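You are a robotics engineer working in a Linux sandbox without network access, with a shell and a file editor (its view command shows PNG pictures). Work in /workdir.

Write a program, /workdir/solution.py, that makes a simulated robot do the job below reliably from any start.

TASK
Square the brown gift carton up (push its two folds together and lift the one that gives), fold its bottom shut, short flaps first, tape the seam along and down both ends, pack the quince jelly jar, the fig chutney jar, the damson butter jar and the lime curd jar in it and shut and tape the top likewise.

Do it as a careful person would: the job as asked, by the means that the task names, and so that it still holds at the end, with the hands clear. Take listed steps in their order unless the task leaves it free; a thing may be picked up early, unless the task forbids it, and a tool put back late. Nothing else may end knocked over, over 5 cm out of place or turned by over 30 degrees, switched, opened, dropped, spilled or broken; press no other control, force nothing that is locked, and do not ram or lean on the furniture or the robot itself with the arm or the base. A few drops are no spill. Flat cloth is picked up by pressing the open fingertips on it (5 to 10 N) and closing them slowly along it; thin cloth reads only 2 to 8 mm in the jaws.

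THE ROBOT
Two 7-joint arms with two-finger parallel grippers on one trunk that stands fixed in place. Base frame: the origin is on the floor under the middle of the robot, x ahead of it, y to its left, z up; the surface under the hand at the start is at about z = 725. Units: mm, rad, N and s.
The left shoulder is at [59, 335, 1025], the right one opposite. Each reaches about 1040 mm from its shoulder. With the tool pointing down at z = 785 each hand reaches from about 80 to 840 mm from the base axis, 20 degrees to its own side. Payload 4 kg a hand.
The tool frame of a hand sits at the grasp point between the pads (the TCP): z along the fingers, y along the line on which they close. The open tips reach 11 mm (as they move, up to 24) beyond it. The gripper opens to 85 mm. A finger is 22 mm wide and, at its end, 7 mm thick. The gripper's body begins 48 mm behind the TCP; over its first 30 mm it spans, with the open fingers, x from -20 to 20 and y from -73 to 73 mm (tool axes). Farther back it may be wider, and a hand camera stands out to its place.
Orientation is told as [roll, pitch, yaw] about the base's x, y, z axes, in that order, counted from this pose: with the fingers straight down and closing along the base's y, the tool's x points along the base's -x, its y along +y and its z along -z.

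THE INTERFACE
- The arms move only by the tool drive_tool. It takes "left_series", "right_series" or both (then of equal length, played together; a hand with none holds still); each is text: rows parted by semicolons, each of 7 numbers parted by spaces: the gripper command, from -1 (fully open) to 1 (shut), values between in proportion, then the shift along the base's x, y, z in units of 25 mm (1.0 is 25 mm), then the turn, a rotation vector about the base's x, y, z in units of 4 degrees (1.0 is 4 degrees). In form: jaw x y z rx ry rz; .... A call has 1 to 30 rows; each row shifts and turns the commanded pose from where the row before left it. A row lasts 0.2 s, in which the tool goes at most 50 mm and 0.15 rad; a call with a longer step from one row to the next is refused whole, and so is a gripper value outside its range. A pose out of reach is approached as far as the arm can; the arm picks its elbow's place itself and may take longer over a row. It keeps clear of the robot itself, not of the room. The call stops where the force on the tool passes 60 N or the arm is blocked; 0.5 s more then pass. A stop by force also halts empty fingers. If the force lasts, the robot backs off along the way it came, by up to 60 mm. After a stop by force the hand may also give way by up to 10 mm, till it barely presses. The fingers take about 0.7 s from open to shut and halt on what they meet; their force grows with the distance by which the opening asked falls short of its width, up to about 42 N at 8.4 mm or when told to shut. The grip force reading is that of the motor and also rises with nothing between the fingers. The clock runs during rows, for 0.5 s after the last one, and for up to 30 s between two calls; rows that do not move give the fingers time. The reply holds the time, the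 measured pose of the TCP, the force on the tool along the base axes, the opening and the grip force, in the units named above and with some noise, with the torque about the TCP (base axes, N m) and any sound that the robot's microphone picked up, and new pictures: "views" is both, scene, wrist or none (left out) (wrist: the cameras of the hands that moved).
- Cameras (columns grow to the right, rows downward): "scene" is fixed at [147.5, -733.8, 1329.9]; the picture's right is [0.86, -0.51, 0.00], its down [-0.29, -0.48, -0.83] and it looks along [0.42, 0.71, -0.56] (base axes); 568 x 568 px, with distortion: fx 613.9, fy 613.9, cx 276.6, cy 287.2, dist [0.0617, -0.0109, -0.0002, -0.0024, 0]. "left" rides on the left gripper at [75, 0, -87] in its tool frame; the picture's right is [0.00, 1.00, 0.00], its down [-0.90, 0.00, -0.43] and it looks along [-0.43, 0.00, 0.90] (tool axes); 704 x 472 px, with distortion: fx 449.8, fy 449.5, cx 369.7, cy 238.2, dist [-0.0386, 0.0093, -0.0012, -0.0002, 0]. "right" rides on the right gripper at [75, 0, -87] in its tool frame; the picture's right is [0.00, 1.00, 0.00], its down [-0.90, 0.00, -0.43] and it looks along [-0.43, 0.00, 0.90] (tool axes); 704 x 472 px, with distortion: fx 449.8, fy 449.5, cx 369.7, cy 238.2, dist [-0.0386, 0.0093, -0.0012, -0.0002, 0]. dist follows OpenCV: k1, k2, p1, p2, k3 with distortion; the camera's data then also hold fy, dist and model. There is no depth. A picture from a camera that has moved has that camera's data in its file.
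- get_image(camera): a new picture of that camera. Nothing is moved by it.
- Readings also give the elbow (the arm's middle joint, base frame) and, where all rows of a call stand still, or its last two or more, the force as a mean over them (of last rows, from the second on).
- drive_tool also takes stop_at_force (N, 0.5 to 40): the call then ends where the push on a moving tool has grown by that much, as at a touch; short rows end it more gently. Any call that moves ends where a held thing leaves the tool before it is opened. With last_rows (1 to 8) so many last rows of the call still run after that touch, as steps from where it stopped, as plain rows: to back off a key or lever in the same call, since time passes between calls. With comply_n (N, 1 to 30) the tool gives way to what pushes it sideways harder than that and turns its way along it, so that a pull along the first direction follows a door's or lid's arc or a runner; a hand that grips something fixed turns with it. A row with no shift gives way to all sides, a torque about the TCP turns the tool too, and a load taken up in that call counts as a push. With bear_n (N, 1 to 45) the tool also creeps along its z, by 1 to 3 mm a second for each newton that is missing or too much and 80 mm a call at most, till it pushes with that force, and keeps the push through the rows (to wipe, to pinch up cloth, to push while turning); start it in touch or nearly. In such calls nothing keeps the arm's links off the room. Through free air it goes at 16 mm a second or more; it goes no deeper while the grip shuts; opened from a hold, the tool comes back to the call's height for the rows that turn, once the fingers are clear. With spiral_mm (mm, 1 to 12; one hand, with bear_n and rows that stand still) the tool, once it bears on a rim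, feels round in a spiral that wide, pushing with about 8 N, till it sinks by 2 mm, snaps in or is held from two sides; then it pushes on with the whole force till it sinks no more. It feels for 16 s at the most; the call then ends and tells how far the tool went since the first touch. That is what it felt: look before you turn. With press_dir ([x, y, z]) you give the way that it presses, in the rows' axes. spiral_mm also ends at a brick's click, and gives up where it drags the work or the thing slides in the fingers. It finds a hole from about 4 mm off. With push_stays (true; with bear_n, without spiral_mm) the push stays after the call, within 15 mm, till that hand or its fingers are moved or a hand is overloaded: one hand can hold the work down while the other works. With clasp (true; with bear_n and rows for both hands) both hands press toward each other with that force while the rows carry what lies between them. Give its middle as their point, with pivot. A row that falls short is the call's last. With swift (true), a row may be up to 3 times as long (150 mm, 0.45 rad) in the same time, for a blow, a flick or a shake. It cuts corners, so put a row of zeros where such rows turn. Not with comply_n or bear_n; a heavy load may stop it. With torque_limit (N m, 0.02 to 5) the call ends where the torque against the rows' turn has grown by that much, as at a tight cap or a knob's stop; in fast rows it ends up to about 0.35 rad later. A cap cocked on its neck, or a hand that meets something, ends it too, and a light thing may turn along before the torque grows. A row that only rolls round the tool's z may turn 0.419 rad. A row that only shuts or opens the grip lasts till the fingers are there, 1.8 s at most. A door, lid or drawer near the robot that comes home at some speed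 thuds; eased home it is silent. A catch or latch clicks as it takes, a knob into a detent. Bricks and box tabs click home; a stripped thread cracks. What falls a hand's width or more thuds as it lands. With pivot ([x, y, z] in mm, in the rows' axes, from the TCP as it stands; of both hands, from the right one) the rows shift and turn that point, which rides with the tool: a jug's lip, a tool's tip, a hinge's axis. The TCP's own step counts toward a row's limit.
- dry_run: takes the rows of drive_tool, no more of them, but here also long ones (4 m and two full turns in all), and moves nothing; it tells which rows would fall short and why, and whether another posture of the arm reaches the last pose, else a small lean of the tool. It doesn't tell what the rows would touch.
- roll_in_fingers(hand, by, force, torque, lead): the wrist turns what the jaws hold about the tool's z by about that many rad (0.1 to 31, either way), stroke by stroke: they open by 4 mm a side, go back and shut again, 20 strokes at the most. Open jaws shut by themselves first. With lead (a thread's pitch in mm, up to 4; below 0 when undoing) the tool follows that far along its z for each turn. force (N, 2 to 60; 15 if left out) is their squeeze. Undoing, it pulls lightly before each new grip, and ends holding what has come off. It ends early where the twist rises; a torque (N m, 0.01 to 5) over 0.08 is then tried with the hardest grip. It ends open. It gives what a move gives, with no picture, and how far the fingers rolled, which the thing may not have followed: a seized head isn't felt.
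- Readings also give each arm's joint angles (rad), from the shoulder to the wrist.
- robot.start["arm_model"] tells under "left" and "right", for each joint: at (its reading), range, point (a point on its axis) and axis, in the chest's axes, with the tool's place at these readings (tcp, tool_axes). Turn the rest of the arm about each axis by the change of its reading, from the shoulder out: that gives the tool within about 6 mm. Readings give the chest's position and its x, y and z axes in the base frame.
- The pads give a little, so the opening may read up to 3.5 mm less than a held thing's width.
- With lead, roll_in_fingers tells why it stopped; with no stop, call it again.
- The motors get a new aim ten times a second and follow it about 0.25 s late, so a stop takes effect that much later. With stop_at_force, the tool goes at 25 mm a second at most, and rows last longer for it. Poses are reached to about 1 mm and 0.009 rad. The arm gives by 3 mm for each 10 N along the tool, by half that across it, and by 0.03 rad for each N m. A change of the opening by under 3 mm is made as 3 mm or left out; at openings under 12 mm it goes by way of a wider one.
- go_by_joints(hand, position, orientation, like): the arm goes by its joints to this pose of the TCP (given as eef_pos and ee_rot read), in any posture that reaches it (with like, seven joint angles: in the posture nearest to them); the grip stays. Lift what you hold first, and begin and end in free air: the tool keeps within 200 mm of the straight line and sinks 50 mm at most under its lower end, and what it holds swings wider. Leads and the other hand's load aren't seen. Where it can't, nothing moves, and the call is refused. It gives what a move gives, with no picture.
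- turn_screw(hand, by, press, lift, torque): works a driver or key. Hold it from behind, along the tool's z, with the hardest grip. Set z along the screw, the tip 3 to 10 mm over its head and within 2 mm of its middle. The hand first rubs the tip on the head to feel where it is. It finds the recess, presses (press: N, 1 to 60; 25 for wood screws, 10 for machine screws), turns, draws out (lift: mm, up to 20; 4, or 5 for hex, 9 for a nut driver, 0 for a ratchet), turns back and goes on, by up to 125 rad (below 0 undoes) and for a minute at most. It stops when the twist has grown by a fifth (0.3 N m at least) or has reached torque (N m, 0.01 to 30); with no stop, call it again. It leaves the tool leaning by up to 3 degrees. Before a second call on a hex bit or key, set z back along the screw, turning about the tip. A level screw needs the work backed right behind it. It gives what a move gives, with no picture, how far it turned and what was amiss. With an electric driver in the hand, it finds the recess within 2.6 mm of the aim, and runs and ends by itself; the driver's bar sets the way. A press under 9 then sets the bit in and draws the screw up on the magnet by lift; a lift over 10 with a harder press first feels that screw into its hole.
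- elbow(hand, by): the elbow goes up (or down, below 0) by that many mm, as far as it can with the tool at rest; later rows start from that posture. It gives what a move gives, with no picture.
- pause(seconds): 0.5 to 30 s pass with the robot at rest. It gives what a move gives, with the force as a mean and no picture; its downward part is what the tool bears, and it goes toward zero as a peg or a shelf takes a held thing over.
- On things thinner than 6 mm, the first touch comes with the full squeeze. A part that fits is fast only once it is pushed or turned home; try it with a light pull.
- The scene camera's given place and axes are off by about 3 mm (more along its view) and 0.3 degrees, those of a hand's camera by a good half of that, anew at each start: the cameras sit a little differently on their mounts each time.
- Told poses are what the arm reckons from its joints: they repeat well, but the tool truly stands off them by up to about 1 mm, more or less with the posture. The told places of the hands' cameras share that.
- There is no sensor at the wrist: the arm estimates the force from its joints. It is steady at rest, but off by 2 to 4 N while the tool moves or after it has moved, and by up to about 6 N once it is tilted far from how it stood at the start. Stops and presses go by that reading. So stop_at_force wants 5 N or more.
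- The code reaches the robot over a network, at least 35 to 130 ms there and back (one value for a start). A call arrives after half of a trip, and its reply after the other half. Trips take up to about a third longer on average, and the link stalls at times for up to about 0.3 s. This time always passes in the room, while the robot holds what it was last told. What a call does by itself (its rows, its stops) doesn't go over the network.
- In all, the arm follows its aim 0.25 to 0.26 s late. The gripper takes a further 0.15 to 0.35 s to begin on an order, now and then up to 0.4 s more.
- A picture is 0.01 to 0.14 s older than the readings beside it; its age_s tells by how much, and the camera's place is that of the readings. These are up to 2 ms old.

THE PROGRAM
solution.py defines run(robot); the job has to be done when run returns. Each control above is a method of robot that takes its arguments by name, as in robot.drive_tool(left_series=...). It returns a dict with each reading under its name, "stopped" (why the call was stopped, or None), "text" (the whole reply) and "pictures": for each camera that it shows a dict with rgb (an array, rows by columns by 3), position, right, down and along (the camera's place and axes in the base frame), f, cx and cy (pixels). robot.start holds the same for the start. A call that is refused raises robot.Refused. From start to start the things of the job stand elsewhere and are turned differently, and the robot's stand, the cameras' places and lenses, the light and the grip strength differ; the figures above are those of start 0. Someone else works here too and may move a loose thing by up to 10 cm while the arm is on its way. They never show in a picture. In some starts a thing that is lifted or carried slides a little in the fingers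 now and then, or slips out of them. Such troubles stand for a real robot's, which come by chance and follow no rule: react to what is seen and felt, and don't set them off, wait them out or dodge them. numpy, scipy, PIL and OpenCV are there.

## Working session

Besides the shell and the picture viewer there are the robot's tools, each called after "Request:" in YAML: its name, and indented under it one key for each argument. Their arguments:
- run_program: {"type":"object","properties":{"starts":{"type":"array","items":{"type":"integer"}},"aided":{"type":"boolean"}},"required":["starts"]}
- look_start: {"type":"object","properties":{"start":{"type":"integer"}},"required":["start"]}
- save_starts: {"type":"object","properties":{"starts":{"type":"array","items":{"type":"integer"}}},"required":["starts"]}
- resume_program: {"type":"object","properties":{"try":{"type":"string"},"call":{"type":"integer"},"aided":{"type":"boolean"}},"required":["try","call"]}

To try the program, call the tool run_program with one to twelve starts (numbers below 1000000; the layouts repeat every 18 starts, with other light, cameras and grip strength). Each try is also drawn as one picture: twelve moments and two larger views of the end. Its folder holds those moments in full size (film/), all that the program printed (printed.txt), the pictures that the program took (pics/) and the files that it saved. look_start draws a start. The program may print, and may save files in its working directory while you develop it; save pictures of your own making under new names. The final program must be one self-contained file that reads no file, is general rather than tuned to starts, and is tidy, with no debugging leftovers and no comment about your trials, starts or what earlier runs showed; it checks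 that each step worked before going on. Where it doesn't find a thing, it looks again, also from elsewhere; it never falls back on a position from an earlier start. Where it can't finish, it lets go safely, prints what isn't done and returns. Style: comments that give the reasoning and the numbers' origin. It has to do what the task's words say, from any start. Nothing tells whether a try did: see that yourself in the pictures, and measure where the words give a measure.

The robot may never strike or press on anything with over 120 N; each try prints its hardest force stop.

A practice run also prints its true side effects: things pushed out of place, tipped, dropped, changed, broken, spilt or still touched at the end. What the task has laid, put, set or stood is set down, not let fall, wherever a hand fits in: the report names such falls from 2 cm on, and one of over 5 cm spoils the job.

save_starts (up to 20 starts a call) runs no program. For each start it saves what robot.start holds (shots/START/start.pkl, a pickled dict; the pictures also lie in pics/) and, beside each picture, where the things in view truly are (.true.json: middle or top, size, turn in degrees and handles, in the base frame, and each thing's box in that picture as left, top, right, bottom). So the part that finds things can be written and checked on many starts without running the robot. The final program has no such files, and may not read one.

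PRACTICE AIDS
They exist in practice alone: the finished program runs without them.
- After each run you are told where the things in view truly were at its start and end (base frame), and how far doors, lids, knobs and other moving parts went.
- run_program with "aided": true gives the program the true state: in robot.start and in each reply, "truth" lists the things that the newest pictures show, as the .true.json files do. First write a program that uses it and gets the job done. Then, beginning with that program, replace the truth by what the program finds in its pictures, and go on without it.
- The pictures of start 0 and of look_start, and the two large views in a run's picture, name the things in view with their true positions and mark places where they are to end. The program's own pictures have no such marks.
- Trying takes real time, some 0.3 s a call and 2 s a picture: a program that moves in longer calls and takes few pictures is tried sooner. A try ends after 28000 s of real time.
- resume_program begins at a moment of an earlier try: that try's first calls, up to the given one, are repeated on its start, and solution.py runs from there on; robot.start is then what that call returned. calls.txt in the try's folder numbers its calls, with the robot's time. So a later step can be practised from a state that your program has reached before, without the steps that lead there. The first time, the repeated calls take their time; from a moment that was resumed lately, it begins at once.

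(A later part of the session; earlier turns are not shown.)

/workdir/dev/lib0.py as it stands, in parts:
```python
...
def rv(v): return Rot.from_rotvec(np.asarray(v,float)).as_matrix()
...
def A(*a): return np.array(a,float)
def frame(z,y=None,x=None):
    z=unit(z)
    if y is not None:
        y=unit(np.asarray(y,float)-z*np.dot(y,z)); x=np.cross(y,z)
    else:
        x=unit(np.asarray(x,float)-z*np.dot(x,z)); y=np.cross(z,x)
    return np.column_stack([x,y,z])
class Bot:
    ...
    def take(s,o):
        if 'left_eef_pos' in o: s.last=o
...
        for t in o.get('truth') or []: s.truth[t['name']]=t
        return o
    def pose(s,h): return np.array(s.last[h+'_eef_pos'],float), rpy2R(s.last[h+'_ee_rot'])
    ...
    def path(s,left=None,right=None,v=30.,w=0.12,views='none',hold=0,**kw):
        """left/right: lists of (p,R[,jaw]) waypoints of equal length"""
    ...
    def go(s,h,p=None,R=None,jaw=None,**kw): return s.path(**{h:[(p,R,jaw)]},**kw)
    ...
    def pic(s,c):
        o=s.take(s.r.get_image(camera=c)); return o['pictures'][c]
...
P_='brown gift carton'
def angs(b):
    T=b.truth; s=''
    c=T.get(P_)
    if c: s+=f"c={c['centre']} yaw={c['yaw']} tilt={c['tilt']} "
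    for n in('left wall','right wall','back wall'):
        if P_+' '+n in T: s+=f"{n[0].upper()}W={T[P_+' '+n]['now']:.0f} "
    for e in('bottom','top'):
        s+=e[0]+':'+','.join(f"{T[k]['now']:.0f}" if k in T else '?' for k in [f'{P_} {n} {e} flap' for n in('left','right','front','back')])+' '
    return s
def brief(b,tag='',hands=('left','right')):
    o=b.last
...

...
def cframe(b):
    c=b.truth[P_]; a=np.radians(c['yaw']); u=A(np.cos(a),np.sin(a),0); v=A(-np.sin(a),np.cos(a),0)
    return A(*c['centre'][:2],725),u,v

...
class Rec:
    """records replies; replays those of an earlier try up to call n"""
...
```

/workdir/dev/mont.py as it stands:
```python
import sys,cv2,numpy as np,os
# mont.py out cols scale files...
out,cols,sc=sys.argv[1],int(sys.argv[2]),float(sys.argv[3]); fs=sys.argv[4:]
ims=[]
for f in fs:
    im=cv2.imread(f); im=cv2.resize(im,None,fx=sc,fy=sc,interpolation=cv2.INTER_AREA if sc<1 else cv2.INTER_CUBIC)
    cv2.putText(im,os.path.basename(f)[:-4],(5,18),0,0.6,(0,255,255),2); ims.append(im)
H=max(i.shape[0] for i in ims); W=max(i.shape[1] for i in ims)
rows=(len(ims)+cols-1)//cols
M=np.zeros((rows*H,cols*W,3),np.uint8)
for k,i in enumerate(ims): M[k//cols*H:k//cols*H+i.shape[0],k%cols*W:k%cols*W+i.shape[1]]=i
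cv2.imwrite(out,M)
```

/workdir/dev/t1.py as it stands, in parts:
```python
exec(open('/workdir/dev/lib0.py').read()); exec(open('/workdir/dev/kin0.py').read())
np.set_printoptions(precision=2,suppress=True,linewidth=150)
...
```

Request:
resume_program:
  try: "011_start15"
  call: 6
  aided: true

```text
start 15: the program ran to its end; ended at 58 s after 24 calls; force stops 0; side effects: pc carton left is still touched; pc gun is still touched; picture: runs/012_start15/film.png
truly, at the start (base frame, mm): brown gift carton middle [444.0, -229.0, 727.0], turned -91.0 degrees; quince jelly jar middle [600.0, -14.0, 760.0], turned 96.0 degrees; brown gift carton inside top [402.0, -228.0, 798.0], turned -91.0 degrees; fig chutney jar middle [574.0, 68.0, 760.0], turned 105.0 degrees; damson butter jar middle [514.0, -41.0, 760.0], turned 114.0 degrees; lime curd jar middle [488.0, 40.0, 760.0], turned 123.0 degrees; brown gift carton back wall middle [441.0, -369.0, 736.0], turned to 178.0 degrees (shut 90.0, open 0.0); brown gift carton left wall middle [444.0, -204.0, 733.0], turned to 2.0 degrees (shut 90.0, open 0.0); brown gift carton left top flap middle [524.0, -206.0, 733.0], turned to 0.0 degrees (shut 90.0, open 0.0); brown gift carton back top flap middle [524.0, -371.0, 736.0], turned to 0.0 degrees (shut 90.0, open 0.0); brown gift carton front top flap middle [528.0, -231.0, 727.0], turned to 0.0 degrees (shut 90.0, open 0.0); brown gift carton left bottom flap middle [365.0, -202.0, 733.0], turned to 0.0 degrees (shut 90.0, open 0.0); brown gift carton back bottom flap middle [357.0, -367.0, 736.0], turned to 0.0 degrees (shut 90.0, open 0.0); brown gift carton front bottom flap middle [360.0, -227.0, 727.0], turned to 0.0 degrees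 (shut 90.0, open 0.0); yellow jar tray middle [544.0, 13.0, 731.0], turned 108.0 degrees; red tape gun middle [417.0, -553.0, 754.0], turned -2.0 degrees
truly, at the end (base frame, mm): brown gift carton middle [444.0, -229.0, 727.0], turned -91.0 degrees; quince jelly jar middle [600.0, -14.0, 760.0], turned 96.0 degrees; brown gift carton inside top [402.0, -228.0, 798.0], turned -91.0 degrees; fig chutney jar middle [574.0, 68.0, 760.0], turned 105.0 degrees; damson butter jar middle [514.0, -41.0, 760.0], turned 114.0 degrees; lime curd jar middle [488.0, 40.0, 760.0], turned 123.0 degrees; brown gift carton left wall middle [444.0, -204.0, 733.0], turned to 2.0 degrees (shut 90.0, open 0.0); red tape gun middle [534.0, -321.0, 871.0], turned -178.0 degrees; brown gift carton left top flap middle [524.0, -206.0, 733.0], turned to 0.0 degrees (shut 90.0, open 0.0); brown gift carton left bottom flap middle [365.0, -202.0, 733.0], turned to 0.0 degrees (shut 90.0, open 0.0); brown gift carton front top flap middle [528.0, -231.0, 727.0], turned to 0.1 degrees (shut 90.0, open 0.0); brown gift carton front bottom flap middle [360.0, -227.0, 727.0], turned to 0.0 degrees (shut 90.0, open 0.0); brown gift carton back wall middle [440.0, -369.0, 736.0], turned to 178.0 degrees (shut 90.0, open 0.0); brown gift carton back top flap middle [524.0, -371.0, 735.0], turned to 0.5 degrees (shut 90.0, open 0.0); brown gift carton back bottom flap middle [357.0, -367.0, 736.0], turned to 0.0 degrees (shut 90.0, open 0.0); yellow jar tray middle [544.0, 13.0, 731.0], turned 108.0 degrees
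truly, parts that move: brown gift carton back wall turns from 90 (shut) to 0 (open) degrees: 178 at the start, 178 to 178 on the way, 178 at the end; brown gift carton left wall turns from 90 (shut) to 0 (open) degrees: 2 at the start, 2 to 2 on the way, 2 at the end; brown gift carton left top flap turns from 90 (shut) to 0 (open) degrees: 0 at the start, 0 to 0 on the way, 0 at the end; brown gift carton back top flap turns from 90 (shut) to 0 (open) degrees: 0 at the start, 0 to 0.5 on the way, 0.5 at the end; brown gift carton front top flap turns from 90 (shut) to 0 (open) degrees: 0 at the start, 0 to 0.1 on the way, 0.1 at the end; brown gift carton left bottom flap turns from 90 (shut) to 0 (open) degrees: 0 at the start, 0 to 0 on the way, 0 at the end; brown gift carton back bottom flap turns from 90 (shut) to 0 (open) degrees: 0 at the start, 0 to 0 on the way, 0 at the end; brown gift carton front bottom flap turns from 90 (shut) to 0 (open) degrees: 0 at the start, 0 to 0 on the way, 0 at the end
[6] near t=16.9 roller=[540.0, -300.1, 754.9] F=[2.9, 0.1, -5.4] T=[0.13, 0.41, 0.38] w=22.0 LF=[0.8, 3.0, 1.9] gunerr=[1.0, 0.0, -0.0]
[8] al45 free t=18.7 roller=[490.4, -319.7, 750.0] F=[2.1, -0.8, -3.1] T=[-0.01, 0.25, 0.39] w=22.0 LF=[0.3, 3.3, 1.7] gunerr=[1.0, 0.0, 0.0]
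[9] press t=21.5 roller=[496.9, -318.0, 745.3] F=[2.1, -2.5, 7.9] T=[0.33, -0.97, 0.67] w=22.4 LF=[0.2, 3.1, 1.5] gunerr=[-0.0, 2.0, -0.0]
[10] roll t=24.5 roller=[438.4, -319.2, 743.6] F=[4.6, -1.4, 5.5] T=[0.11, -1.13, 0.65] w=22.8 LF=[0.3, 3.1, 1.4] gunerr=[0.0, 2.0, 1.0]
[11] up t=26.3 roller=[419.8, -320.3, 774.2] F=[3.7, -0.3, -6.7] T=[0.22, 0.4, 0.55] w=22.0 LF=[0.3, 3.2, 1.6] gunerr=[1.0, -1.0, -0.0]
[14] al15 free t=28.8 roller=[489.9, -320.7, 749.2] F=[2.8, -1.3, -3.6] T=[-0.07, 0.5, 0.5] w=22.0 LF=[1.1, 2.7, 1.6] gunerr=[1.0, -0.0, -0.0]
[15] press t=31.7 roller=[493.7, -320.4, 743.8] F=[1.4, -2.4, 3.5] T=[0.11, -1.12, 0.38] w=22.4 LF=[1.0, 2.8, 1.6] gunerr=[1.0, 1.0, -0.0]
[16] roll t=34.7 roller=[433.7, -320.2, 742.9] F=[3.0, -1.0, 2.9] T=[0.14, -1.0, 0.42] w=22.8 LF=[1.0, 2.8, 1.7] gunerr=[1.0, 1.0, 0.0]
[17] up t=36.5 roller=[419.8, -320.5, 773.5] F=[2.0, -2.3, -7.2] T=[0.41, 0.31, 0.43] w=22.0 LF=[1.1, 2.6, 1.7] gunerr=[1.0, -0.0, 0.0]
[20] al90 free t=40.2 roller=[491.3, -318.7, 750.5] F=[3.2, -3.0, -1.2] T=[-0.08, 0.22, 0.41] w=22.0 LF=[0.9, 2.0, 1.5] gunerr=[1.0, -1.0, 1.0]
[21] press t=42.2 roller=[492.0, -318.1, 749.9] F=[5.1, -3.1, 10.9] T=[-0.06, 0.29, 0.43] w=22.0 LF=[1.0, 2.0, 1.5] gunerr=[0.0, -0.0, 1.0]
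[22] roll t=45.2 roller=[431.3, -317.2, 749.8] F=[6.9, -0.2, 13.1] T=[0.06, 0.34, 0.6] w=22.0 LF=[0.9, 2.1, 1.4] gunerr=[0.0, 0.0, 0.0]
[23] up t=46.6 roller=[420.3, -319.8, 773.4] F=[0.9, -2.6, -6.6] T=[0.34, 0.1, 0.01] w=22.0 LF=[0.9, 2.1, 1.7] gunerr=[1.0, -0.0, 1.0]
[26] al120 free t=50.1 roller=[489.2, -320.3, 749.7] F=[2.1, -2.8, -2.8] T=[-0.16, -0.01, 0.53] w=22.0 LF=[1.3, 0.8, 0.6] gunerr=[0.0, 0.0, 0.0]
[27] press t=52.2 roller=[486.5, -319.7, 748.7] F=[4.1, -1.7, 4.0] T=[-0.25, 0.62, 0.62] w=22.0 LF=[1.4, 0.8, 0.5] gunerr=[0.0, -1.0, 1.0]
[28] roll t=55.2 roller=[426.5, -319.4, 748.1] F=[4.5, -0.5, 2.1] T=[0.44, 0.68, 0.47] w=22.0 LF=[1.3, 1.0, 0.6] gunerr=[1.0, -1.0, 1.0]
[29] up t=57.6 roller=[420.1, -320.0, 773.4] F=[3.3, -1.1, -6.6] T=[0.37, -0.05, 0.43] w=22.0 LF=[1.4, 1.0, 0.6] gunerr=[-0.0, -1.0, 1.0]
```

```bash
cd /workdir; python3 dev/mont.py tmp/m.png 2 1 $(ls runs/012_start15/pics/*scene.png | tail -2)
```

```text
(no output)
```

View /workdir/tmp/m.png

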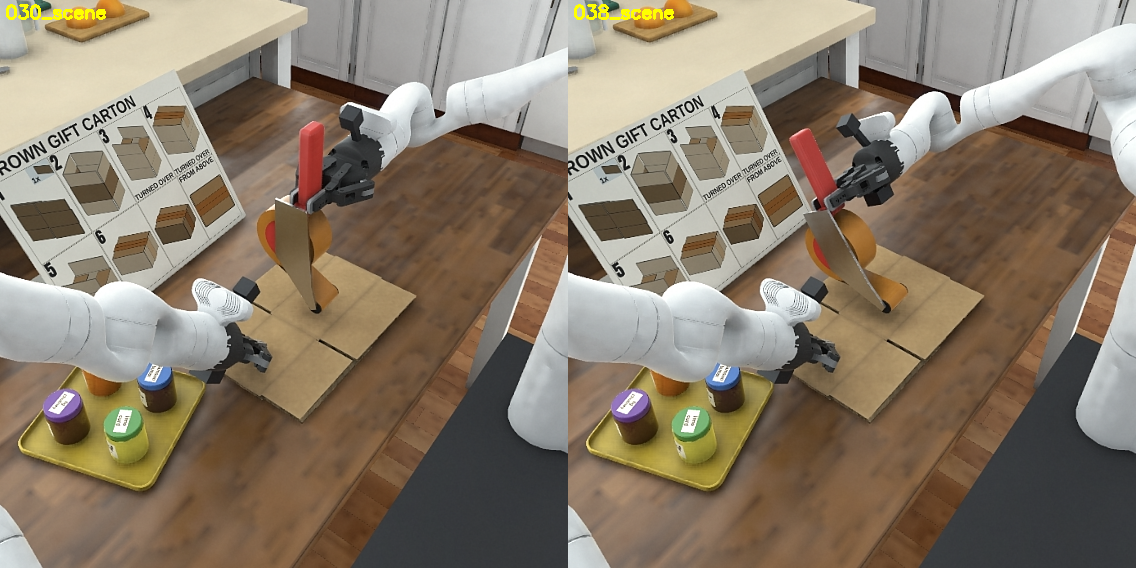

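```bash
cd /workdir/dev; cat > e9.py <<'EOF'
def square(b,tg=150):
    O,u,v=cframe(b)
    def PLp(pt,lean=10):
        R=rv(v*np.radians(-lean))@frame(-Z,x=u); return (pt-R@A(11,0,24),R,1)
    def PRp(pt,lean=10):
        R=rv(v*np.radians(lean))@frame(-Z,x=-u); return (pt-R@A(11,0,24),R,1)
    def edge(h,x=11): p,R=b.pose(h); return p+R@A(x,0,24)
    a=O+u*-95; c=O+u*235; L0=6
    b.path(left=[PLp(a-u*6+Z*100,L0),PLp(a-u*6+Z*8,L0)],right=[PRp(c+u*6+Z*100,L0),PRp(c+u*6+Z*8,L0)]); brief(b,'down')
    b.path(left=[PLp(a-u*6+Z*0.5,L0)],right=[PRp(c+u*6+Z*0.5,L0)],v=3,hold=2); brief(b,'touch')
    zl,zr=edge('left',-11)[2],edge('right',-11)[2]; print('table',zl,zr)
    a[2]=zl+3.5; c[2]=zr+8.4; da=np.zeros(3); dc=np.zeros(3)
    for k in range(3):
        b.path(left=[PLp(a-u*3+da,L0)],right=[PRp(c+u*3+dc,L0)],hold=1)
        ea,ec=a[2]-edge('left')[2],c[2]-edge('right')[2]; print('err',ea,ec)
        if max(abs(ea),abs(ec))<0.4: break
        da[2]+=0.7*ea; dc[2]+=0.7*ec
    s=4
    b.path(left=[PLp(a+u*s+da,L0)],right=[PRp(c-u*s+dc,L0)],v=2,hold=2); brief(b,'push'); print('err',a[2]-edge('left')[2],c[2]-edge('right')[2], (edge('right')-edge('left'))@u)
    b.path(left=[PLp(a+u*s+Z*18,L0)],right=[PRp(c-u*s-Z*3,L0)],v=3,hold=2); brief(b,'lift')
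    while b.truth[P_+' left wall']['now']<3.5 and s<20:
        s+=2
        b.path(left=[PLp(a+u*s+Z*18,L0)],right=[PRp(c-u*s-Z*3,L0)],v=3,hold=2); brief(b,f'more{s}')
    def PL(th,B,sq=2):
        t=np.radians(th); r=190-sq
        return PLp(B-u*(r*np.cos(t))+Z*(r*np.sin(t)),L0+min(th,90)*0.2)
    def Bof(th): return a+u*190*np.cos(np.radians(min(th,90)))
    def PR(th):
        lean=L0+max(0,th-25)*0.65; pt=Bof(th)+u*138; pt[2]=zr+max(4.5,1+22*np.sin(np.radians(lean)))
        return PRp(pt,lean)
    for t0,t1 in((10,30),(30,60),(60,95)):
        T=np.arange(t0+5,t1+1,5)
        b.path(left=[PL(t,Bof(t)) for t in T],right=[PR(t) for t in T],v=20,hold=2); brief(b,f'th{t1}')
    b.go('right',b.cmd['right'][0]+u*70+Z*70); b.go('right',b.cmd['right'][0]+u*130+Z*130); brief(b,'right away')
    B=Bof(90); th=95
    for t in (110,125,135,145,tg):
        b.path(left=[PL(x,B,2) for x in np.linspace(th,t,4)[1:]],v=12,hold=2); brief(b,f'to {t}'); th=t
    b.pic('scene')
    for t in (125,105,95,85,75,65):
        b.path(left=[PL(x,B,2) for x in np.linspace(th,t,4)[1:]],v=12,hold=2); brief(b,f'to {t}'); th=t
    b.go('left',b.cmd['left'][0]-u*30+Z*60); brief(b,'free'); b.pic('scene'); b.take(b.r.pause(seconds=10)); brief(b,'10s')
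def run(robot):
    b=Bot(Rec(robot)); square(b)
EOF
sed -i 's/ b:0,0,0,0//' lib0.py; python3 - <<'EOF'
s=open('/workdir/dev/lib0.py').read()
s=s.replace("""        s+=e[0]+':'+','.join(f"{T[k]['now']:.0f}" if k in T else '?' for k in [f'{P_} {n} {e} flap' for n in('left','right','front','back')])+' '
""","""        K=[f'{P_} {n} {e} flap' for n in('left','right','front','back')]
        if any(abs(T[k]['now'])>1 for k in K if k in T): s+=e[0]+':'+','.join(f"{T[k]['now']:.0f}" if k in T else '?' for k in K)+' '
""")
s=s.replace("""for n in('left wall','right wall','back wall'):""","""for n in('left wall','back wall'):""")
s=s.replace("""s+=f"c={c['centre']} yaw={c['yaw']} tilt={c['tilt']} \"""","""s+=f"c={[int(x) for x in c['centre']]} yaw={c['yaw']:.0f} tilt={c['tilt']} \"""")
s=s.replace("""print(f"[{getattr(b.r,'k','')}] {tag} t={o['clock']} "+' '.join(f"{h[0].upper()} p={np.round(o[h+'_eef_pos']).astype(int).tolist()} F={o[h+'_force']} w={o[h+'_grip_width']:.0f}" for h in hands),angs(b))""",
"""print(f"[{getattr(b.r,'k','')}] {tag} "+' '.join(f"{h[0].upper()}F={[round(x) for x in o[h+'_force']]}".replace(' ','') for h in hands),angs(b))""")
open('/workdir/dev/lib0.py','w').write(s)
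EOF
cat lib0.py e9.py > ../solution.py
```

```text
(no output)
```

Request:
run_program:
  starts: [17]
  aided: true

```text
start 17: the program ran to its end; ended at 63 s after 34 calls; force stops 0; side effects: none; picture: runs/013_start17/film.png
truly, at the start (base frame, mm): brown gift carton middle [478.0, -160.0, 727.0], turned -97.0 degrees; quince jelly jar middle [424.0, 155.0, 760.0], turned -123.0 degrees; brown gift carton inside top [436.0, -154.0, 798.0], turned -97.0 degrees; fig chutney jar middle [393.0, 75.0, 760.0], turned -114.0 degrees; damson butter jar middle [508.0, 123.0, 760.0], turned -105.0 degrees; lime curd jar middle [476.0, 42.0, 760.0], turned -96.0 degrees; yellow jar tray middle [450.0, 99.0, 731.0], turned -111.0 degrees; brown gift carton back wall middle [460.0, -298.0, 736.0], turned to 178.0 degrees (shut 90.0, open 0.0); brown gift carton left wall middle [481.0, -135.0, 733.0], turned to 2.0 degrees (shut 90.0, open 0.0); brown gift carton left top flap middle [560.0, -145.0, 733.0], turned to 0.0 degrees (shut 90.0, open 0.0); brown gift carton back top flap middle [543.0, -309.0, 736.0], turned to 0.0 degrees (shut 90.0, open 0.0); brown gift carton front top flap middle [561.0, -171.0, 727.0], turned to 0.0 degrees (shut 90.0, open 0.0); brown gift carton right wall middle [457.0, -324.0, 729.0], turned to 2.0 degrees (shut 90.0, open 0.0); brown gift carton right top flap middle [536.0, -334.0, 729.0], turned to -0.0 degrees (shut 90.0, open 0.0); brown gift carton left bottom flap middle [402.0, -124.0, 733.0], turned to 0.0 degrees (shut 90.0, open 0.0); brown gift carton back bottom flap middle [377.0, -288.0, 736.0], turned to 0.0 degrees (shut 90.0, open 0.0)
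truly, at the end (base frame, mm): brown gift carton middle [433.0, -431.0, 834.0], turned 81.0 degrees; quince jelly jar middle [424.0, 155.0, 760.0], turned -123.0 degrees; fig chutney jar middle [393.0, 75.0, 760.0], turned -114.0 degrees; damson butter jar middle [508.0, 123.0, 760.0], turned -105.0 degrees; lime curd jar middle [476.0, 42.0, 760.0], turned -96.0 degrees; brown gift carton front top flap middle [516.0, -444.0, 834.0], turned to 0.1 degrees (shut 90.0, open 0.0); brown gift carton front bottom flap middle [350.0, -417.0, 834.0], turned to 0.1 degrees (shut 90.0, open 0.0); brown gift carton left wall middle [425.0, -479.0, 779.0], turned to 47.5 degrees (shut 90.0, open 0.0); brown gift carton left top flap middle [504.0, -492.0, 779.0], turned to -0.0 degrees (shut 90.0, open 0.0); brown gift carton left bottom flap middle [346.0, -466.0, 779.0], turned to -0.0 degrees (shut 90.0, open 0.0); brown gift carton right wall middle [456.0, -289.0, 781.0], turned to 47.5 degrees (shut 90.0, open 0.0); brown gift carton right top flap middle [535.0, -302.0, 782.0], turned to 0.2 degrees (shut 90.0, open 0.0); brown gift carton right bottom flap middle [377.0, -276.0, 782.0], turned to 0.0 degrees (shut 90.0, open 0.0); red tape gun middle [485.0, -568.0, 754.0], turned 10.0 degrees; brown gift carton back top flap middle [531.0, -351.0, 727.0], turned to 0.0 degrees (shut 90.0, open 0.0); brown gift carton back bottom flap middle [366.0, -324.0, 727.0], turned to 0.0 degrees (shut 90.0, open 0.0)
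truly, parts that move: brown gift carton back wall turns from 90 (shut) to 0 (open) degrees: 178 at the start, 77.6 to 178 on the way, 132.5 at the end; brown gift carton left wall turns from 90 (shut) to 0 (open) degrees: 2 at the start, 2 to 102.4 on the way, 47.5 at the end; brown gift carton left top flap turns from 90 (shut) to 0 (open) degrees: 0 at the start, 0 to 0 on the way, -0 at the end; brown gift carton back top flap turns from 90 (shut) to 0 (open) degrees: 0 at the start, 0 to 0 on the way, 0 at the end; brown gift carton front top flap turns from 90 (shut) to 0 (open) degrees: 0 at the start, 0 to 0.1 on the way, 0.1 at the end; brown gift carton right wall turns from 90 (shut) to 0 (open) degrees: 2 at the start, 2 to 102.4 on the way, 47.5 at the end; brown gift carton right top flap turns from 90 (shut) to 0 (open) degrees: -0 at the start, -0 to 0.3 on the way, 0.2 at the end; brown gift carton left bottom flap turns from 90 (shut) to 0 (open) degrees: 0 at the start, 0 to 0 on the way, -0 at the end
7 tilt=0 LW=2 BW=178 
[2] touch LF=[1,2,4] RF=[0,2,6] c=[478, -160, 727] yaw=-97 tilt=0 LW=2 BW=178 
table 724.7046843304925 724.7962455049401
err -0.7535088879869818 0.3111404181591979
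err 0.34649111201304095 0.41114041815922064
err 0.2464911120130182 -0.7888595818408248
[6] push LF=[2,4,1] RF=[1,-4,1] c=[478, -160, 727] yaw=-98 tilt=0 LW=2 BW=178 
err 0.21325322804750613 -0.12186987168649921 328.74627400895366
[7] lift LF=[1,4,0] RF=[1,-3,0] c=[478, -160, 738] yaw=-97 tilt=4 LW=2 BW=178 
[8] more6 LF=[1,7,-1] RF=[0,-5,0] c=[478, -159, 738] yaw=-98 tilt=4 LW=2 BW=178 
[9] more8 LF=[1,11,1] RF=[-1,-8,1] c=[479, -160, 737] yaw=-98 tilt=3 LW=2 BW=178 
[10] more10 LF=[1,13,0] RF=[0,-11,1] c=[479, -160, 738] yaw=-98 tilt=3 LW=2 BW=178 
[11] more12 LF=[2,15,0] RF=[-1,-14,2] c=[479, -159, 737] yaw=-98 tilt=3 LW=2 BW=178 
[12] more14 LF=[4,18,2] RF=[-1,-17,2] c=[480, -159, 737] yaw=-98 tilt=3 LW=2 BW=178 
[13] more16 LF=[3,21,1] RF=[-2,-19,1] c=[480, -158, 736] yaw=-98 tilt=3 LW=2 BW=178 
[14] more18 LF=[3,24,1] RF=[-2,-22,1] c=[480, -158, 734] yaw=-98 tilt=4 LW=5 BW=175 
[15] th30 LF=[3,9,0] RF=[0,-9,1] c=[481, -148, 790] yaw=-98 tilt=20 LW=7 BW=173 
[16] th60 LF=[0,2,2] RF=[0,-3,2] c=[485, -110, 810] yaw=-98 tilt=60 LW=64 BW=116 
[17] th95 LF=[0,1,3] RF=[-1,0,0] c=[491, -72, 823] yaw=81 tilt=96 LW=102 BW=78 
[19] right away LF=[1,1,3] RF=[0,1,1] c=[491, -72, 823] yaw=81 tilt=96 LW=96 BW=84 
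[20] to 110 LF=[1,1,1] RF=[0,1,1] c=[484, -120, 881] yaw=81 tilt=115 LW=87 BW=93 
   # heard: thud
[21] to 125 LF=[0,1,1] RF=[0,1,1] c=[433, -431, 834] yaw=81 tilt=180 LW=48 BW=132 
[22] to 135 LF=[1,1,0] RF=[0,1,1] c=[433, -431, 834] yaw=81 tilt=180 LW=48 BW=132 
[23] to 145 LF=[1,0,0] RF=[0,1,1] c=[433, -431, 834] yaw=81 tilt=180 LW=48 BW=132 
[24] to 150 LF=[1,1,2] RF=[0,1,1] c=[433, -431, 834] yaw=81 tilt=180 LW=48 BW=132 
[26] to 125 LF=[1,1,-1] RF=[0,1,1] c=[433, -431, 834] yaw=81 tilt=180 LW=48 BW=132 
[27] to 105 LF=[0,0,0] RF=[0,1,1] c=[433, -431, 834] yaw=81 tilt=180 LW=48 BW=132 
[28] to 95 LF=[0,0,-1] RF=[0,1,1] c=[433, -431, 834] yaw=81 tilt=180 LW=48 BW=132 
[29] to 85 LF=[0,-1,-1] RF=[0,1,1] c=[433, -431, 834] yaw=81 tilt=180 LW=48 BW=132 
[30] to 75 LF=[0,0,0] RF=[0,1,1] c=[433, -431, 834] yaw=81 tilt=180 LW=48 BW=132 
[31] to 65 LF=[0,0,0] RF=[0,1,1] c=[433, -431, 834] yaw=81 tilt=180 LW=48 BW=132 
[32] free LF=[2,0,0] RF=[0,1,1] c=[433, -431, 834] yaw=81 tilt=180 LW=48 BW=132 
[34] 10s LF=[2,0,-1] RF=[0,1,1] c=[433, -431, 834] yaw=81 tilt=180 LW=48 BW=132
```

```bash
cd /workdir/dev; python3 - <<'EOF'
s=open('e9.py').read()
s=s.replace("Rec(robot)","Rec(robot,'013_start17',16)").replace("((10,30),(30,60),(60,95))","((10,30),(30,60))")
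i=s.index("    b.go('right',b.cmd['right'][0]+u*70+Z*70)"); j=s.index("def run")
s=s[:i]+'''    B0=Bof(60)
    def both(th,psi,lift,ll,lr):
        B=B0+Z*lift; e=lambda d:u*np.cos(np.radians(d))+Z*np.sin(np.radians(d))
        return PLp(B+190*e(psi+180-th),ll),PRp(B+140*e(psi),lr)
    cur=A(60,0,4,18,29)
    def to(*t):
        nonlocal cur
        S=[both(*(cur+(A(*t)-cur)*k)) for k in np.linspace(0,1,6)[1:]]; cur=A(*t)
        b.path(left=[s[0] for s in S],right=[s[1] for s in S],v=12,hold=2); brief(b,f'to {t[:2]}')
    to(80,30,5,35,40); to(100,50,5,45,45); to(120,60,5,45,45); to(135,67,5,45,45); to(tg,tg/2,5,45,45)
    b.pic('scene'); brief(b)
    to(130,55,5,45,45); to(115,30,5,40,50); to(100,10,5,35,55); to(90,0,4,30,55); to(80,0,4,30,55); to(70,0,4,30,55); to(55,0,4,30,55)
    b.path(left=[(b.cmd['left'][0]-u*30+Z*60,None)],right=[(b.cmd['right'][0]+u*30+Z*60,None)]); brief(b,'free'); b.pic('scene'); b.take(b.r.pause(seconds=10)); brief(b,'10s')
'''+s[j:]
open('e10.py','w').write(s)
EOF
cat lib0.py e10.py > ../solution.py
```

```text
(no output)
```

Request:
resume_program:
  try: "013_start17"
  call: 16
  aided: true

```text
start 17: the program crashed; ended at 36 s after 5 calls; force stops 0; side effects: pc carton is still touched; pc carton back is still touched; pc carton left is still touched; picture: runs/014_start17/film.png
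truly, at the start (base frame, mm): brown gift carton middle [478.0, -160.0, 727.0], turned -97.0 degrees; quince jelly jar middle [424.0, 155.0, 760.0], turned -123.0 degrees; brown gift carton inside top [436.0, -154.0, 798.0], turned -97.0 degrees; fig chutney jar middle [393.0, 75.0, 760.0], turned -114.0 degrees; damson butter jar middle [508.0, 123.0, 760.0], turned -105.0 degrees; lime curd jar middle [476.0, 42.0, 760.0], turned -96.0 degrees; yellow jar tray middle [450.0, 99.0, 731.0], turned -111.0 degrees; brown gift carton back wall middle [460.0, -298.0, 736.0], turned to 178.0 degrees (shut 90.0, open 0.0); brown gift carton left wall middle [481.0, -135.0, 733.0], turned to 2.0 degrees (shut 90.0, open 0.0); brown gift carton left top flap middle [560.0, -145.0, 733.0], turned to 0.0 degrees (shut 90.0, open 0.0); brown gift carton back top flap middle [543.0, -309.0, 736.0], turned to 0.0 degrees (shut 90.0, open 0.0); brown gift carton front top flap middle [561.0, -171.0, 727.0], turned to 0.0 degrees (shut 90.0, open 0.0); brown gift carton right wall middle [457.0, -324.0, 729.0], turned to 2.0 degrees (shut 90.0, open 0.0); brown gift carton right top flap middle [536.0, -334.0, 729.0], turned to -0.0 degrees (shut 90.0, open 0.0); brown gift carton left bottom flap middle [402.0, -124.0, 733.0], turned to 0.0 degrees (shut 90.0, open 0.0); brown gift carton back bottom flap middle [377.0, -288.0, 736.0], turned to 0.0 degrees (shut 90.0, open 0.0)
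truly, at the end (base frame, mm): brown gift carton middle [488.0, -117.0, 832.0], turned -114.0 degrees; quince jelly jar middle [424.0, 155.0, 760.0], turned -123.0 degrees; fig chutney jar middle [393.0, 75.0, 760.0], turned -114.0 degrees; damson butter jar middle [508.0, 123.0, 760.0], turned -105.0 degrees; lime curd jar middle [476.0, 42.0, 760.0], turned -96.0 degrees; brown gift carton left wall middle [495.0, -129.0, 985.0], turned to 135.0 degrees (shut 90.0, open 0.0); brown gift carton right wall middle [474.0, -178.0, 800.0], turned to 135.0 degrees (shut 90.0, open 0.0); brown gift carton back wall middle [481.0, -190.0, 954.0], turned to 45.0 degrees (shut 90.0, open 0.0); brown gift carton left bottom flap middle [417.0, -113.0, 990.0], turned to 0.0 degrees (shut 90.0, open 0.0); brown gift carton left top flap middle [573.0, -144.0, 981.0], turned to 0.0 degrees (shut 90.0, open 0.0); brown gift carton right top flap middle [553.0, -193.0, 796.0], turned to 0.3 degrees (shut 90.0, open 0.0); brown gift carton right bottom flap middle [396.0, -162.0, 805.0], turned to 0.0 degrees (shut 90.0, open 0.0); brown gift carton back top flap middle [563.0, -206.0, 949.0], turned to 0.0 degrees (shut 90.0, open 0.0); brown gift carton back bottom flap middle [399.0, -173.0, 959.0], turned to 0.0 degrees (shut 90.0, open 0.0); brown gift carton front bottom flap middle [406.0, -100.0, 837.0], turned to -0.0 degrees (shut 90.0, open 0.0); brown gift carton front top flap middle [571.0, -133.0, 827.0], turned to -0.0 degrees (shut 90.0, open 0.0)
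truly, parts that move: brown gift carton back wall turns from 90 (shut) to 0 (open) degrees: 178 at the start, 45 to 178 on the way, 45 at the end; brown gift carton left wall turns from 90 (shut) to 0 (open) degrees: 2 at the start, 2 to 135 on the way, 135 at the end; brown gift carton left top flap turns from 90 (shut) to 0 (open) degrees: 0 at the start, 0 to 0 on the way, 0 at the end; brown gift carton back top flap turns from 90 (shut) to 0 (open) degrees: 0 at the start, 0 to 0 on the way, 0 at the end; brown gift carton front top flap turns from 90 (shut) to 0 (open) degrees: 0 at the start, 0 to 0 on the way, -0 at the end; brown gift carton right wall turns from 90 (shut) to 0 (open) degrees: 2 at the start, 2 to 135 on the way, 135 at the end; brown gift carton right top flap turns from 90 (shut) to 0 (open) degrees: -0 at the start, -0 to 0.3 on the way, 0.3 at the end; brown gift carton left bottom flap turns from 90 (shut) to 0 (open) degrees: 0 at the start, 0 to 0 on the way, 0 at the end
[16] th60 LF=[0,2,2] RF=[0,-3,2] c=[485, -110, 810] yaw=-98 tilt=60 LW=64 BW=116 
[17] to (80, 30) LF=[1,3,-1] RF=[-1,-1,1] c=[486, -97, 806] yaw=-98 tilt=49 LW=79 BW=101 
[18] to (100, 50) LF=[1,1,-1] RF=[-1,0,0] c=[485, -98, 805] yaw=-98 tilt=50 LW=99 BW=81 
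[19] to (120, 60) LF=[1,1,-2] RF=[1,0,1] c=[484, -111, 814] yaw=-98 tilt=60 LW=120 BW=60 
[20] to (135, 67) LF=[1,3,0] RF=[-1,-2,-1] c=[483, -123, 821] yaw=-100 tilt=68 LW=135 BW=45 
Traceback (most recent call last):
  File "solution.py", line 175, in run
    b=Bot(Rec(robot,'013_start17',16)); square(b)
                                        ~~~~~~^^^
  File "solution.py", line 170, in square
    to(80,30,5,35,40); to(100,50,5,45,45); to(120,60,5,45,45); to(135,67,5,45,45); to(tg,tg/2,5,45,45)
                                                                                   ~~^^^^^^^^^^^^^^^^^
  File "solution.py", line 169, in to
    b.path(left=[s[0] for s in S],right=[s[1] for s in S],v=12,hold=2); brief(b,f'to {t[:2]}')
    ~~~~~~^^^^^^^^^^^^^^^^^^^^^^^^^^^^^^^^^^^^^^^^^^^^^^^^^^^^^^^^^^^^
  File "solution.py", line 60, in path
    if e>20: raise RuntimeError(f'{h} short by {e:.0f}')
             ^^^^^^^^^^^^^^^^^^^^^^^^^^^^^^^^^^^^^^^^^^^
RuntimeError: left short by 23
```

```bash
cd /workdir; ls; ls dev runs; cat dev/lib0.py
```

```text
dev
pics
runs
shots
solution.py
start0
tmp
dev:
e1.py
e10.py
e2.py
e3.py
e4.py
e5.py
e6.py
e7.py
e8.py
e9.py
kin0.py
lib0.py
mont.py
t1.py
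vis0.py

runs:
002_start1
003_start3
004_start17
005_start17
006_start17
007_start17
008_start17
009_start17
010_start17
011_start15
012_start15
013_start17
014_start17
import numpy as np, cv2, time, json, pickle
from scipy.spatial.transform import Rotation as Rot
R0=np.diag([-1.,1.,-1.])
def rpy2R(r): return Rot.from_euler('xyz',r).as_matrix()@R0
def R2rpy(R): return Rot.from_matrix(R@R0).as_euler('xyz')
def rv(v): return Rot.from_rotvec(np.asarray(v,float)).as_matrix()
def Rz(d): return rv([0,0,np.radians(d)])
def Ry(d): return rv([0,np.radians(d),0])
def Rx(d): return rv([np.radians(d),0,0])
def unit(v): v=np.asarray(v,float); return v/np.linalg.norm(v)
def A(*a): return np.array(a,float)
def frame(z,y=None,x=None):
    z=unit(z)
    if y is not None:
        y=unit(np.asarray(y,float)-z*np.dot(y,z)); x=np.cross(y,z)
    else:
        x=unit(np.asarray(x,float)-z*np.dot(x,z)); y=np.cross(z,x)
    return np.column_stack([x,y,z])
class Bot:
    def __init__(s,robot):
        s.r=robot; s.last=robot.start; s.jaw={h:(-1. if robot.start[h+'_grip_width']>80 else 1.) for h in('left','right')}; s.truth={}
        s.take(robot.start); s.n=0; s.cmd={h:s.pose(h) for h in('left','right')}
    def take(s,o):
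        if 'left_eef_pos' in o: s.last=o
        for l in o.get('text','').split('\n'):
            if l and not l.startswith(('clock','left_','right_','chest','left joints allow','right joints allow','pictures','truth','taken')): print('   #',l[:260])
        for t in o.get('truth') or []: s.truth[t['name']]=t
        return o
    def pose(s,h): return np.array(s.last[h+'_eef_pos'],float), rpy2R(s.last[h+'_ee_rot'])
    def show(s,tag='',hands=('left','right')):
        o=s.last
        for h in hands:
            print(f"{tag} t={o['clock']} {h} p={o[h+'_eef_pos']} r={o[h+'_ee_rot']} F={o[h+'_force']} T={o[h+'_wrist_torque']} w={o[h+'_grip_width']} gf={o[h+'_grip_force']} q={o[h+'_joint angles']} stop={o['stopped']}")
    def path(s,left=None,right=None,v=30.,w=0.12,views='none',hold=0,**kw):
        """left/right: lists of (p,R[,jaw]) waypoints of equal length"""
        W={h:l for h,l in(('left',left),('right',right)) if l is not None}
        cur={h:s.cmd[h] for h in W}; rows={h:[] for h in W}
        for i in range(len(next(iter(W.values())))):
            n=1; d={}
            for h in W:
                p,R=W[h][i][:2]
                if p is None: p=cur[h][0]
                if R is None: R=cur[h][1]
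                if len(W[h][i])>2 and W[h][i][2] is not None: s.jaw[h]=W[h][i][2]
                dp=np.asarray(p,float)-cur[h][0]; dr=Rot.from_matrix(R@cur[h][1].T).as_rotvec()
                d[h]=(dp,dr); cur[h]=(np.asarray(p,float),R)
                n=max(n,int(np.ceil(np.linalg.norm(dp)/v-1e-6)),int(np.ceil(np.linalg.norm(dr)/w-1e-6)))
            for h in W:
                rows[h]+=[[s.jaw[h],*(d[h][0]/n/25),*(np.degrees(d[h][1])/n/4)]]*n
        for h in W: rows[h]+=[[s.jaw[h],0,0,0,0,0,0]]*hold
        N=len(next(iter(rows.values())))
        for k in range(0,N,30):
            a={h+'_series':';'.join(' '.join(f'{x:.4f}' for x in r) for r in rows[h][k:k+30]) for h in W}
            o=s.take(s.r.drive_tool(views=views if k+30>=N else 'none',**a,**kw))
            if o['stopped']: break
        for h in W: s.cmd[h]=s.pose(h) if o['stopped'] or kw.get('bear_n') else cur[h]
        if not o['stopped'] and not kw.get('bear_n'):
            for h in W:
                e=np.linalg.norm(s.pose(h)[0]-cur[h][0])
                if e>20: raise RuntimeError(f'{h} short by {e:.0f}')
        return o
    def go(s,h,p=None,R=None,jaw=None,**kw): return s.path(**{h:[(p,R,jaw)]},**kw)
    def grip(s,h,jaw,**kw): return s.go(h,jaw=jaw,hold=kw.pop('hold',3),**kw)
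    def joints(s,h,p,R,like=None):
        a=dict(hand=h,position=[float(x) for x in p],orientation=[float(x) for x in R2rpy(R)])
        if like is not None: a['like']=[float(x) for x in like]
        o=s.take(s.r.go_by_joints(**a)); s.cmd[h]=s.pose(h); return o
    def pic(s,c):
        o=s.take(s.r.get_image(camera=c)); return o['pictures'][c]
def jawof(w): return float(np.clip(1-2*w/85.,-1,1))
P_='brown gift carton'
def angs(b):
    T=b.truth; s=''
    c=T.get(P_)
    if c: s+=f"c={[int(x) for x in c['centre']]} yaw={c['yaw']:.0f} tilt={c['tilt']} "
    for n in('left wall','back wall'):
        if P_+' '+n in T: s+=f"{n[0].upper()}W={T[P_+' '+n]['now']:.0f} "
    for e in('bottom','top'):
        K=[f'{P_} {n} {e} flap' for n in('left','right','front','back')]
        if any(abs(T[k]['now'])>1 for k in K if k in T): s+=e[0]+':'+','.join(f"{T[k]['now']:.0f}" if k in T else '?' for k in K)+' '
    return s
def brief(b,tag='',hands=('left','right')):
    o=b.last
    print(f"[{getattr(b.r,'k','')}] {tag} "+' '.join(f"{h[0].upper()}F={[round(x) for x in o[h+'_force']]}".replace(' ','') for h in hands),angs(b))

Z=A(0,0,1)
def cframe(b):
    c=b.truth[P_]; a=np.radians(c['yaw']); u=A(np.cos(a),np.sin(a),0); v=A(-np.sin(a),np.cos(a),0)
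    return A(*c['centre'][:2],725),u,v

import builtins,os
class Rec:
    """records replies; replays those of an earlier try up to call n"""
    def __init__(s,robot,src=None,n=0):
        s.r=robot; s.Refused=robot.Refused; s.k=0; s.n=n; s.old=[]
        if src:
            with open(f'/workdir/runs/{src}/rec.pkl','rb') as f:
                try:
                    while True: s.old.append(pickle.load(f))
                except EOFError: pass
        s.f=open('rec.pkl','wb'); s.start=s.old[0][2] if src else robot.start
        pickle.dump(('start',None,s.start),s.f); s.p=builtins.print
        if n: builtins.print=lambda *a,**k:None
    def __getattr__(s,name):
        def call(**kw):
            s.k+=1
            if s.k<=s.n:
                nm,a,o=s.old[s.k]
                if nm!=name or a!=kw: s.p('REPLAY MISMATCH',s.k,nm,name)
                if s.k==s.n: builtins.print=s.p
            else:
                try: o=getattr(s.r,name)(**kw)
                except s.r.Refused as e: o=('refused',str(e))
            pickle.dump((name,kw,o),s.f); s.f.flush()
            if isinstance(o,tuple): raise s.r.Refused(o[1])
            return o
        return call
def gunR(al,heading=180):
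    d=Rz(heading)@A(1,0,0); x=-d*np.cos(np.radians(al))-Z*np.sin(np.radians(al)); y=-d*np.sin(np.radians(al))+Z*np.cos(np.radians(al))
    return np.column_stack([x,y,np.cross(x,y)])
GRASP=A(-42,-18,0); ROLLER=A(141.3,-51,0)
def gunpose(c,al,heading=180):
    G=gunR(al,heading); return (np.asarray(c,float)+G@(GRASP-ROLLER),G@R0)
def gbrief(b,tag):
    o=b.last; p,R=b.pose('right'); g=b.truth['red tape gun']; G=R@R0
    pc=p+G@(-GRASP)
    print(f"[{b.r.k}] {tag} t={o['clock']} roller={np.round(p+G@(ROLLER-GRASP),1).tolist()} F={o['right_force']} T={o['right_wrist_torque']} w={o['right_grip_width']} LF={o['left_force']} gunerr={np.round(G.T@(A(*g['centre'])-pc)).tolist()}")
```

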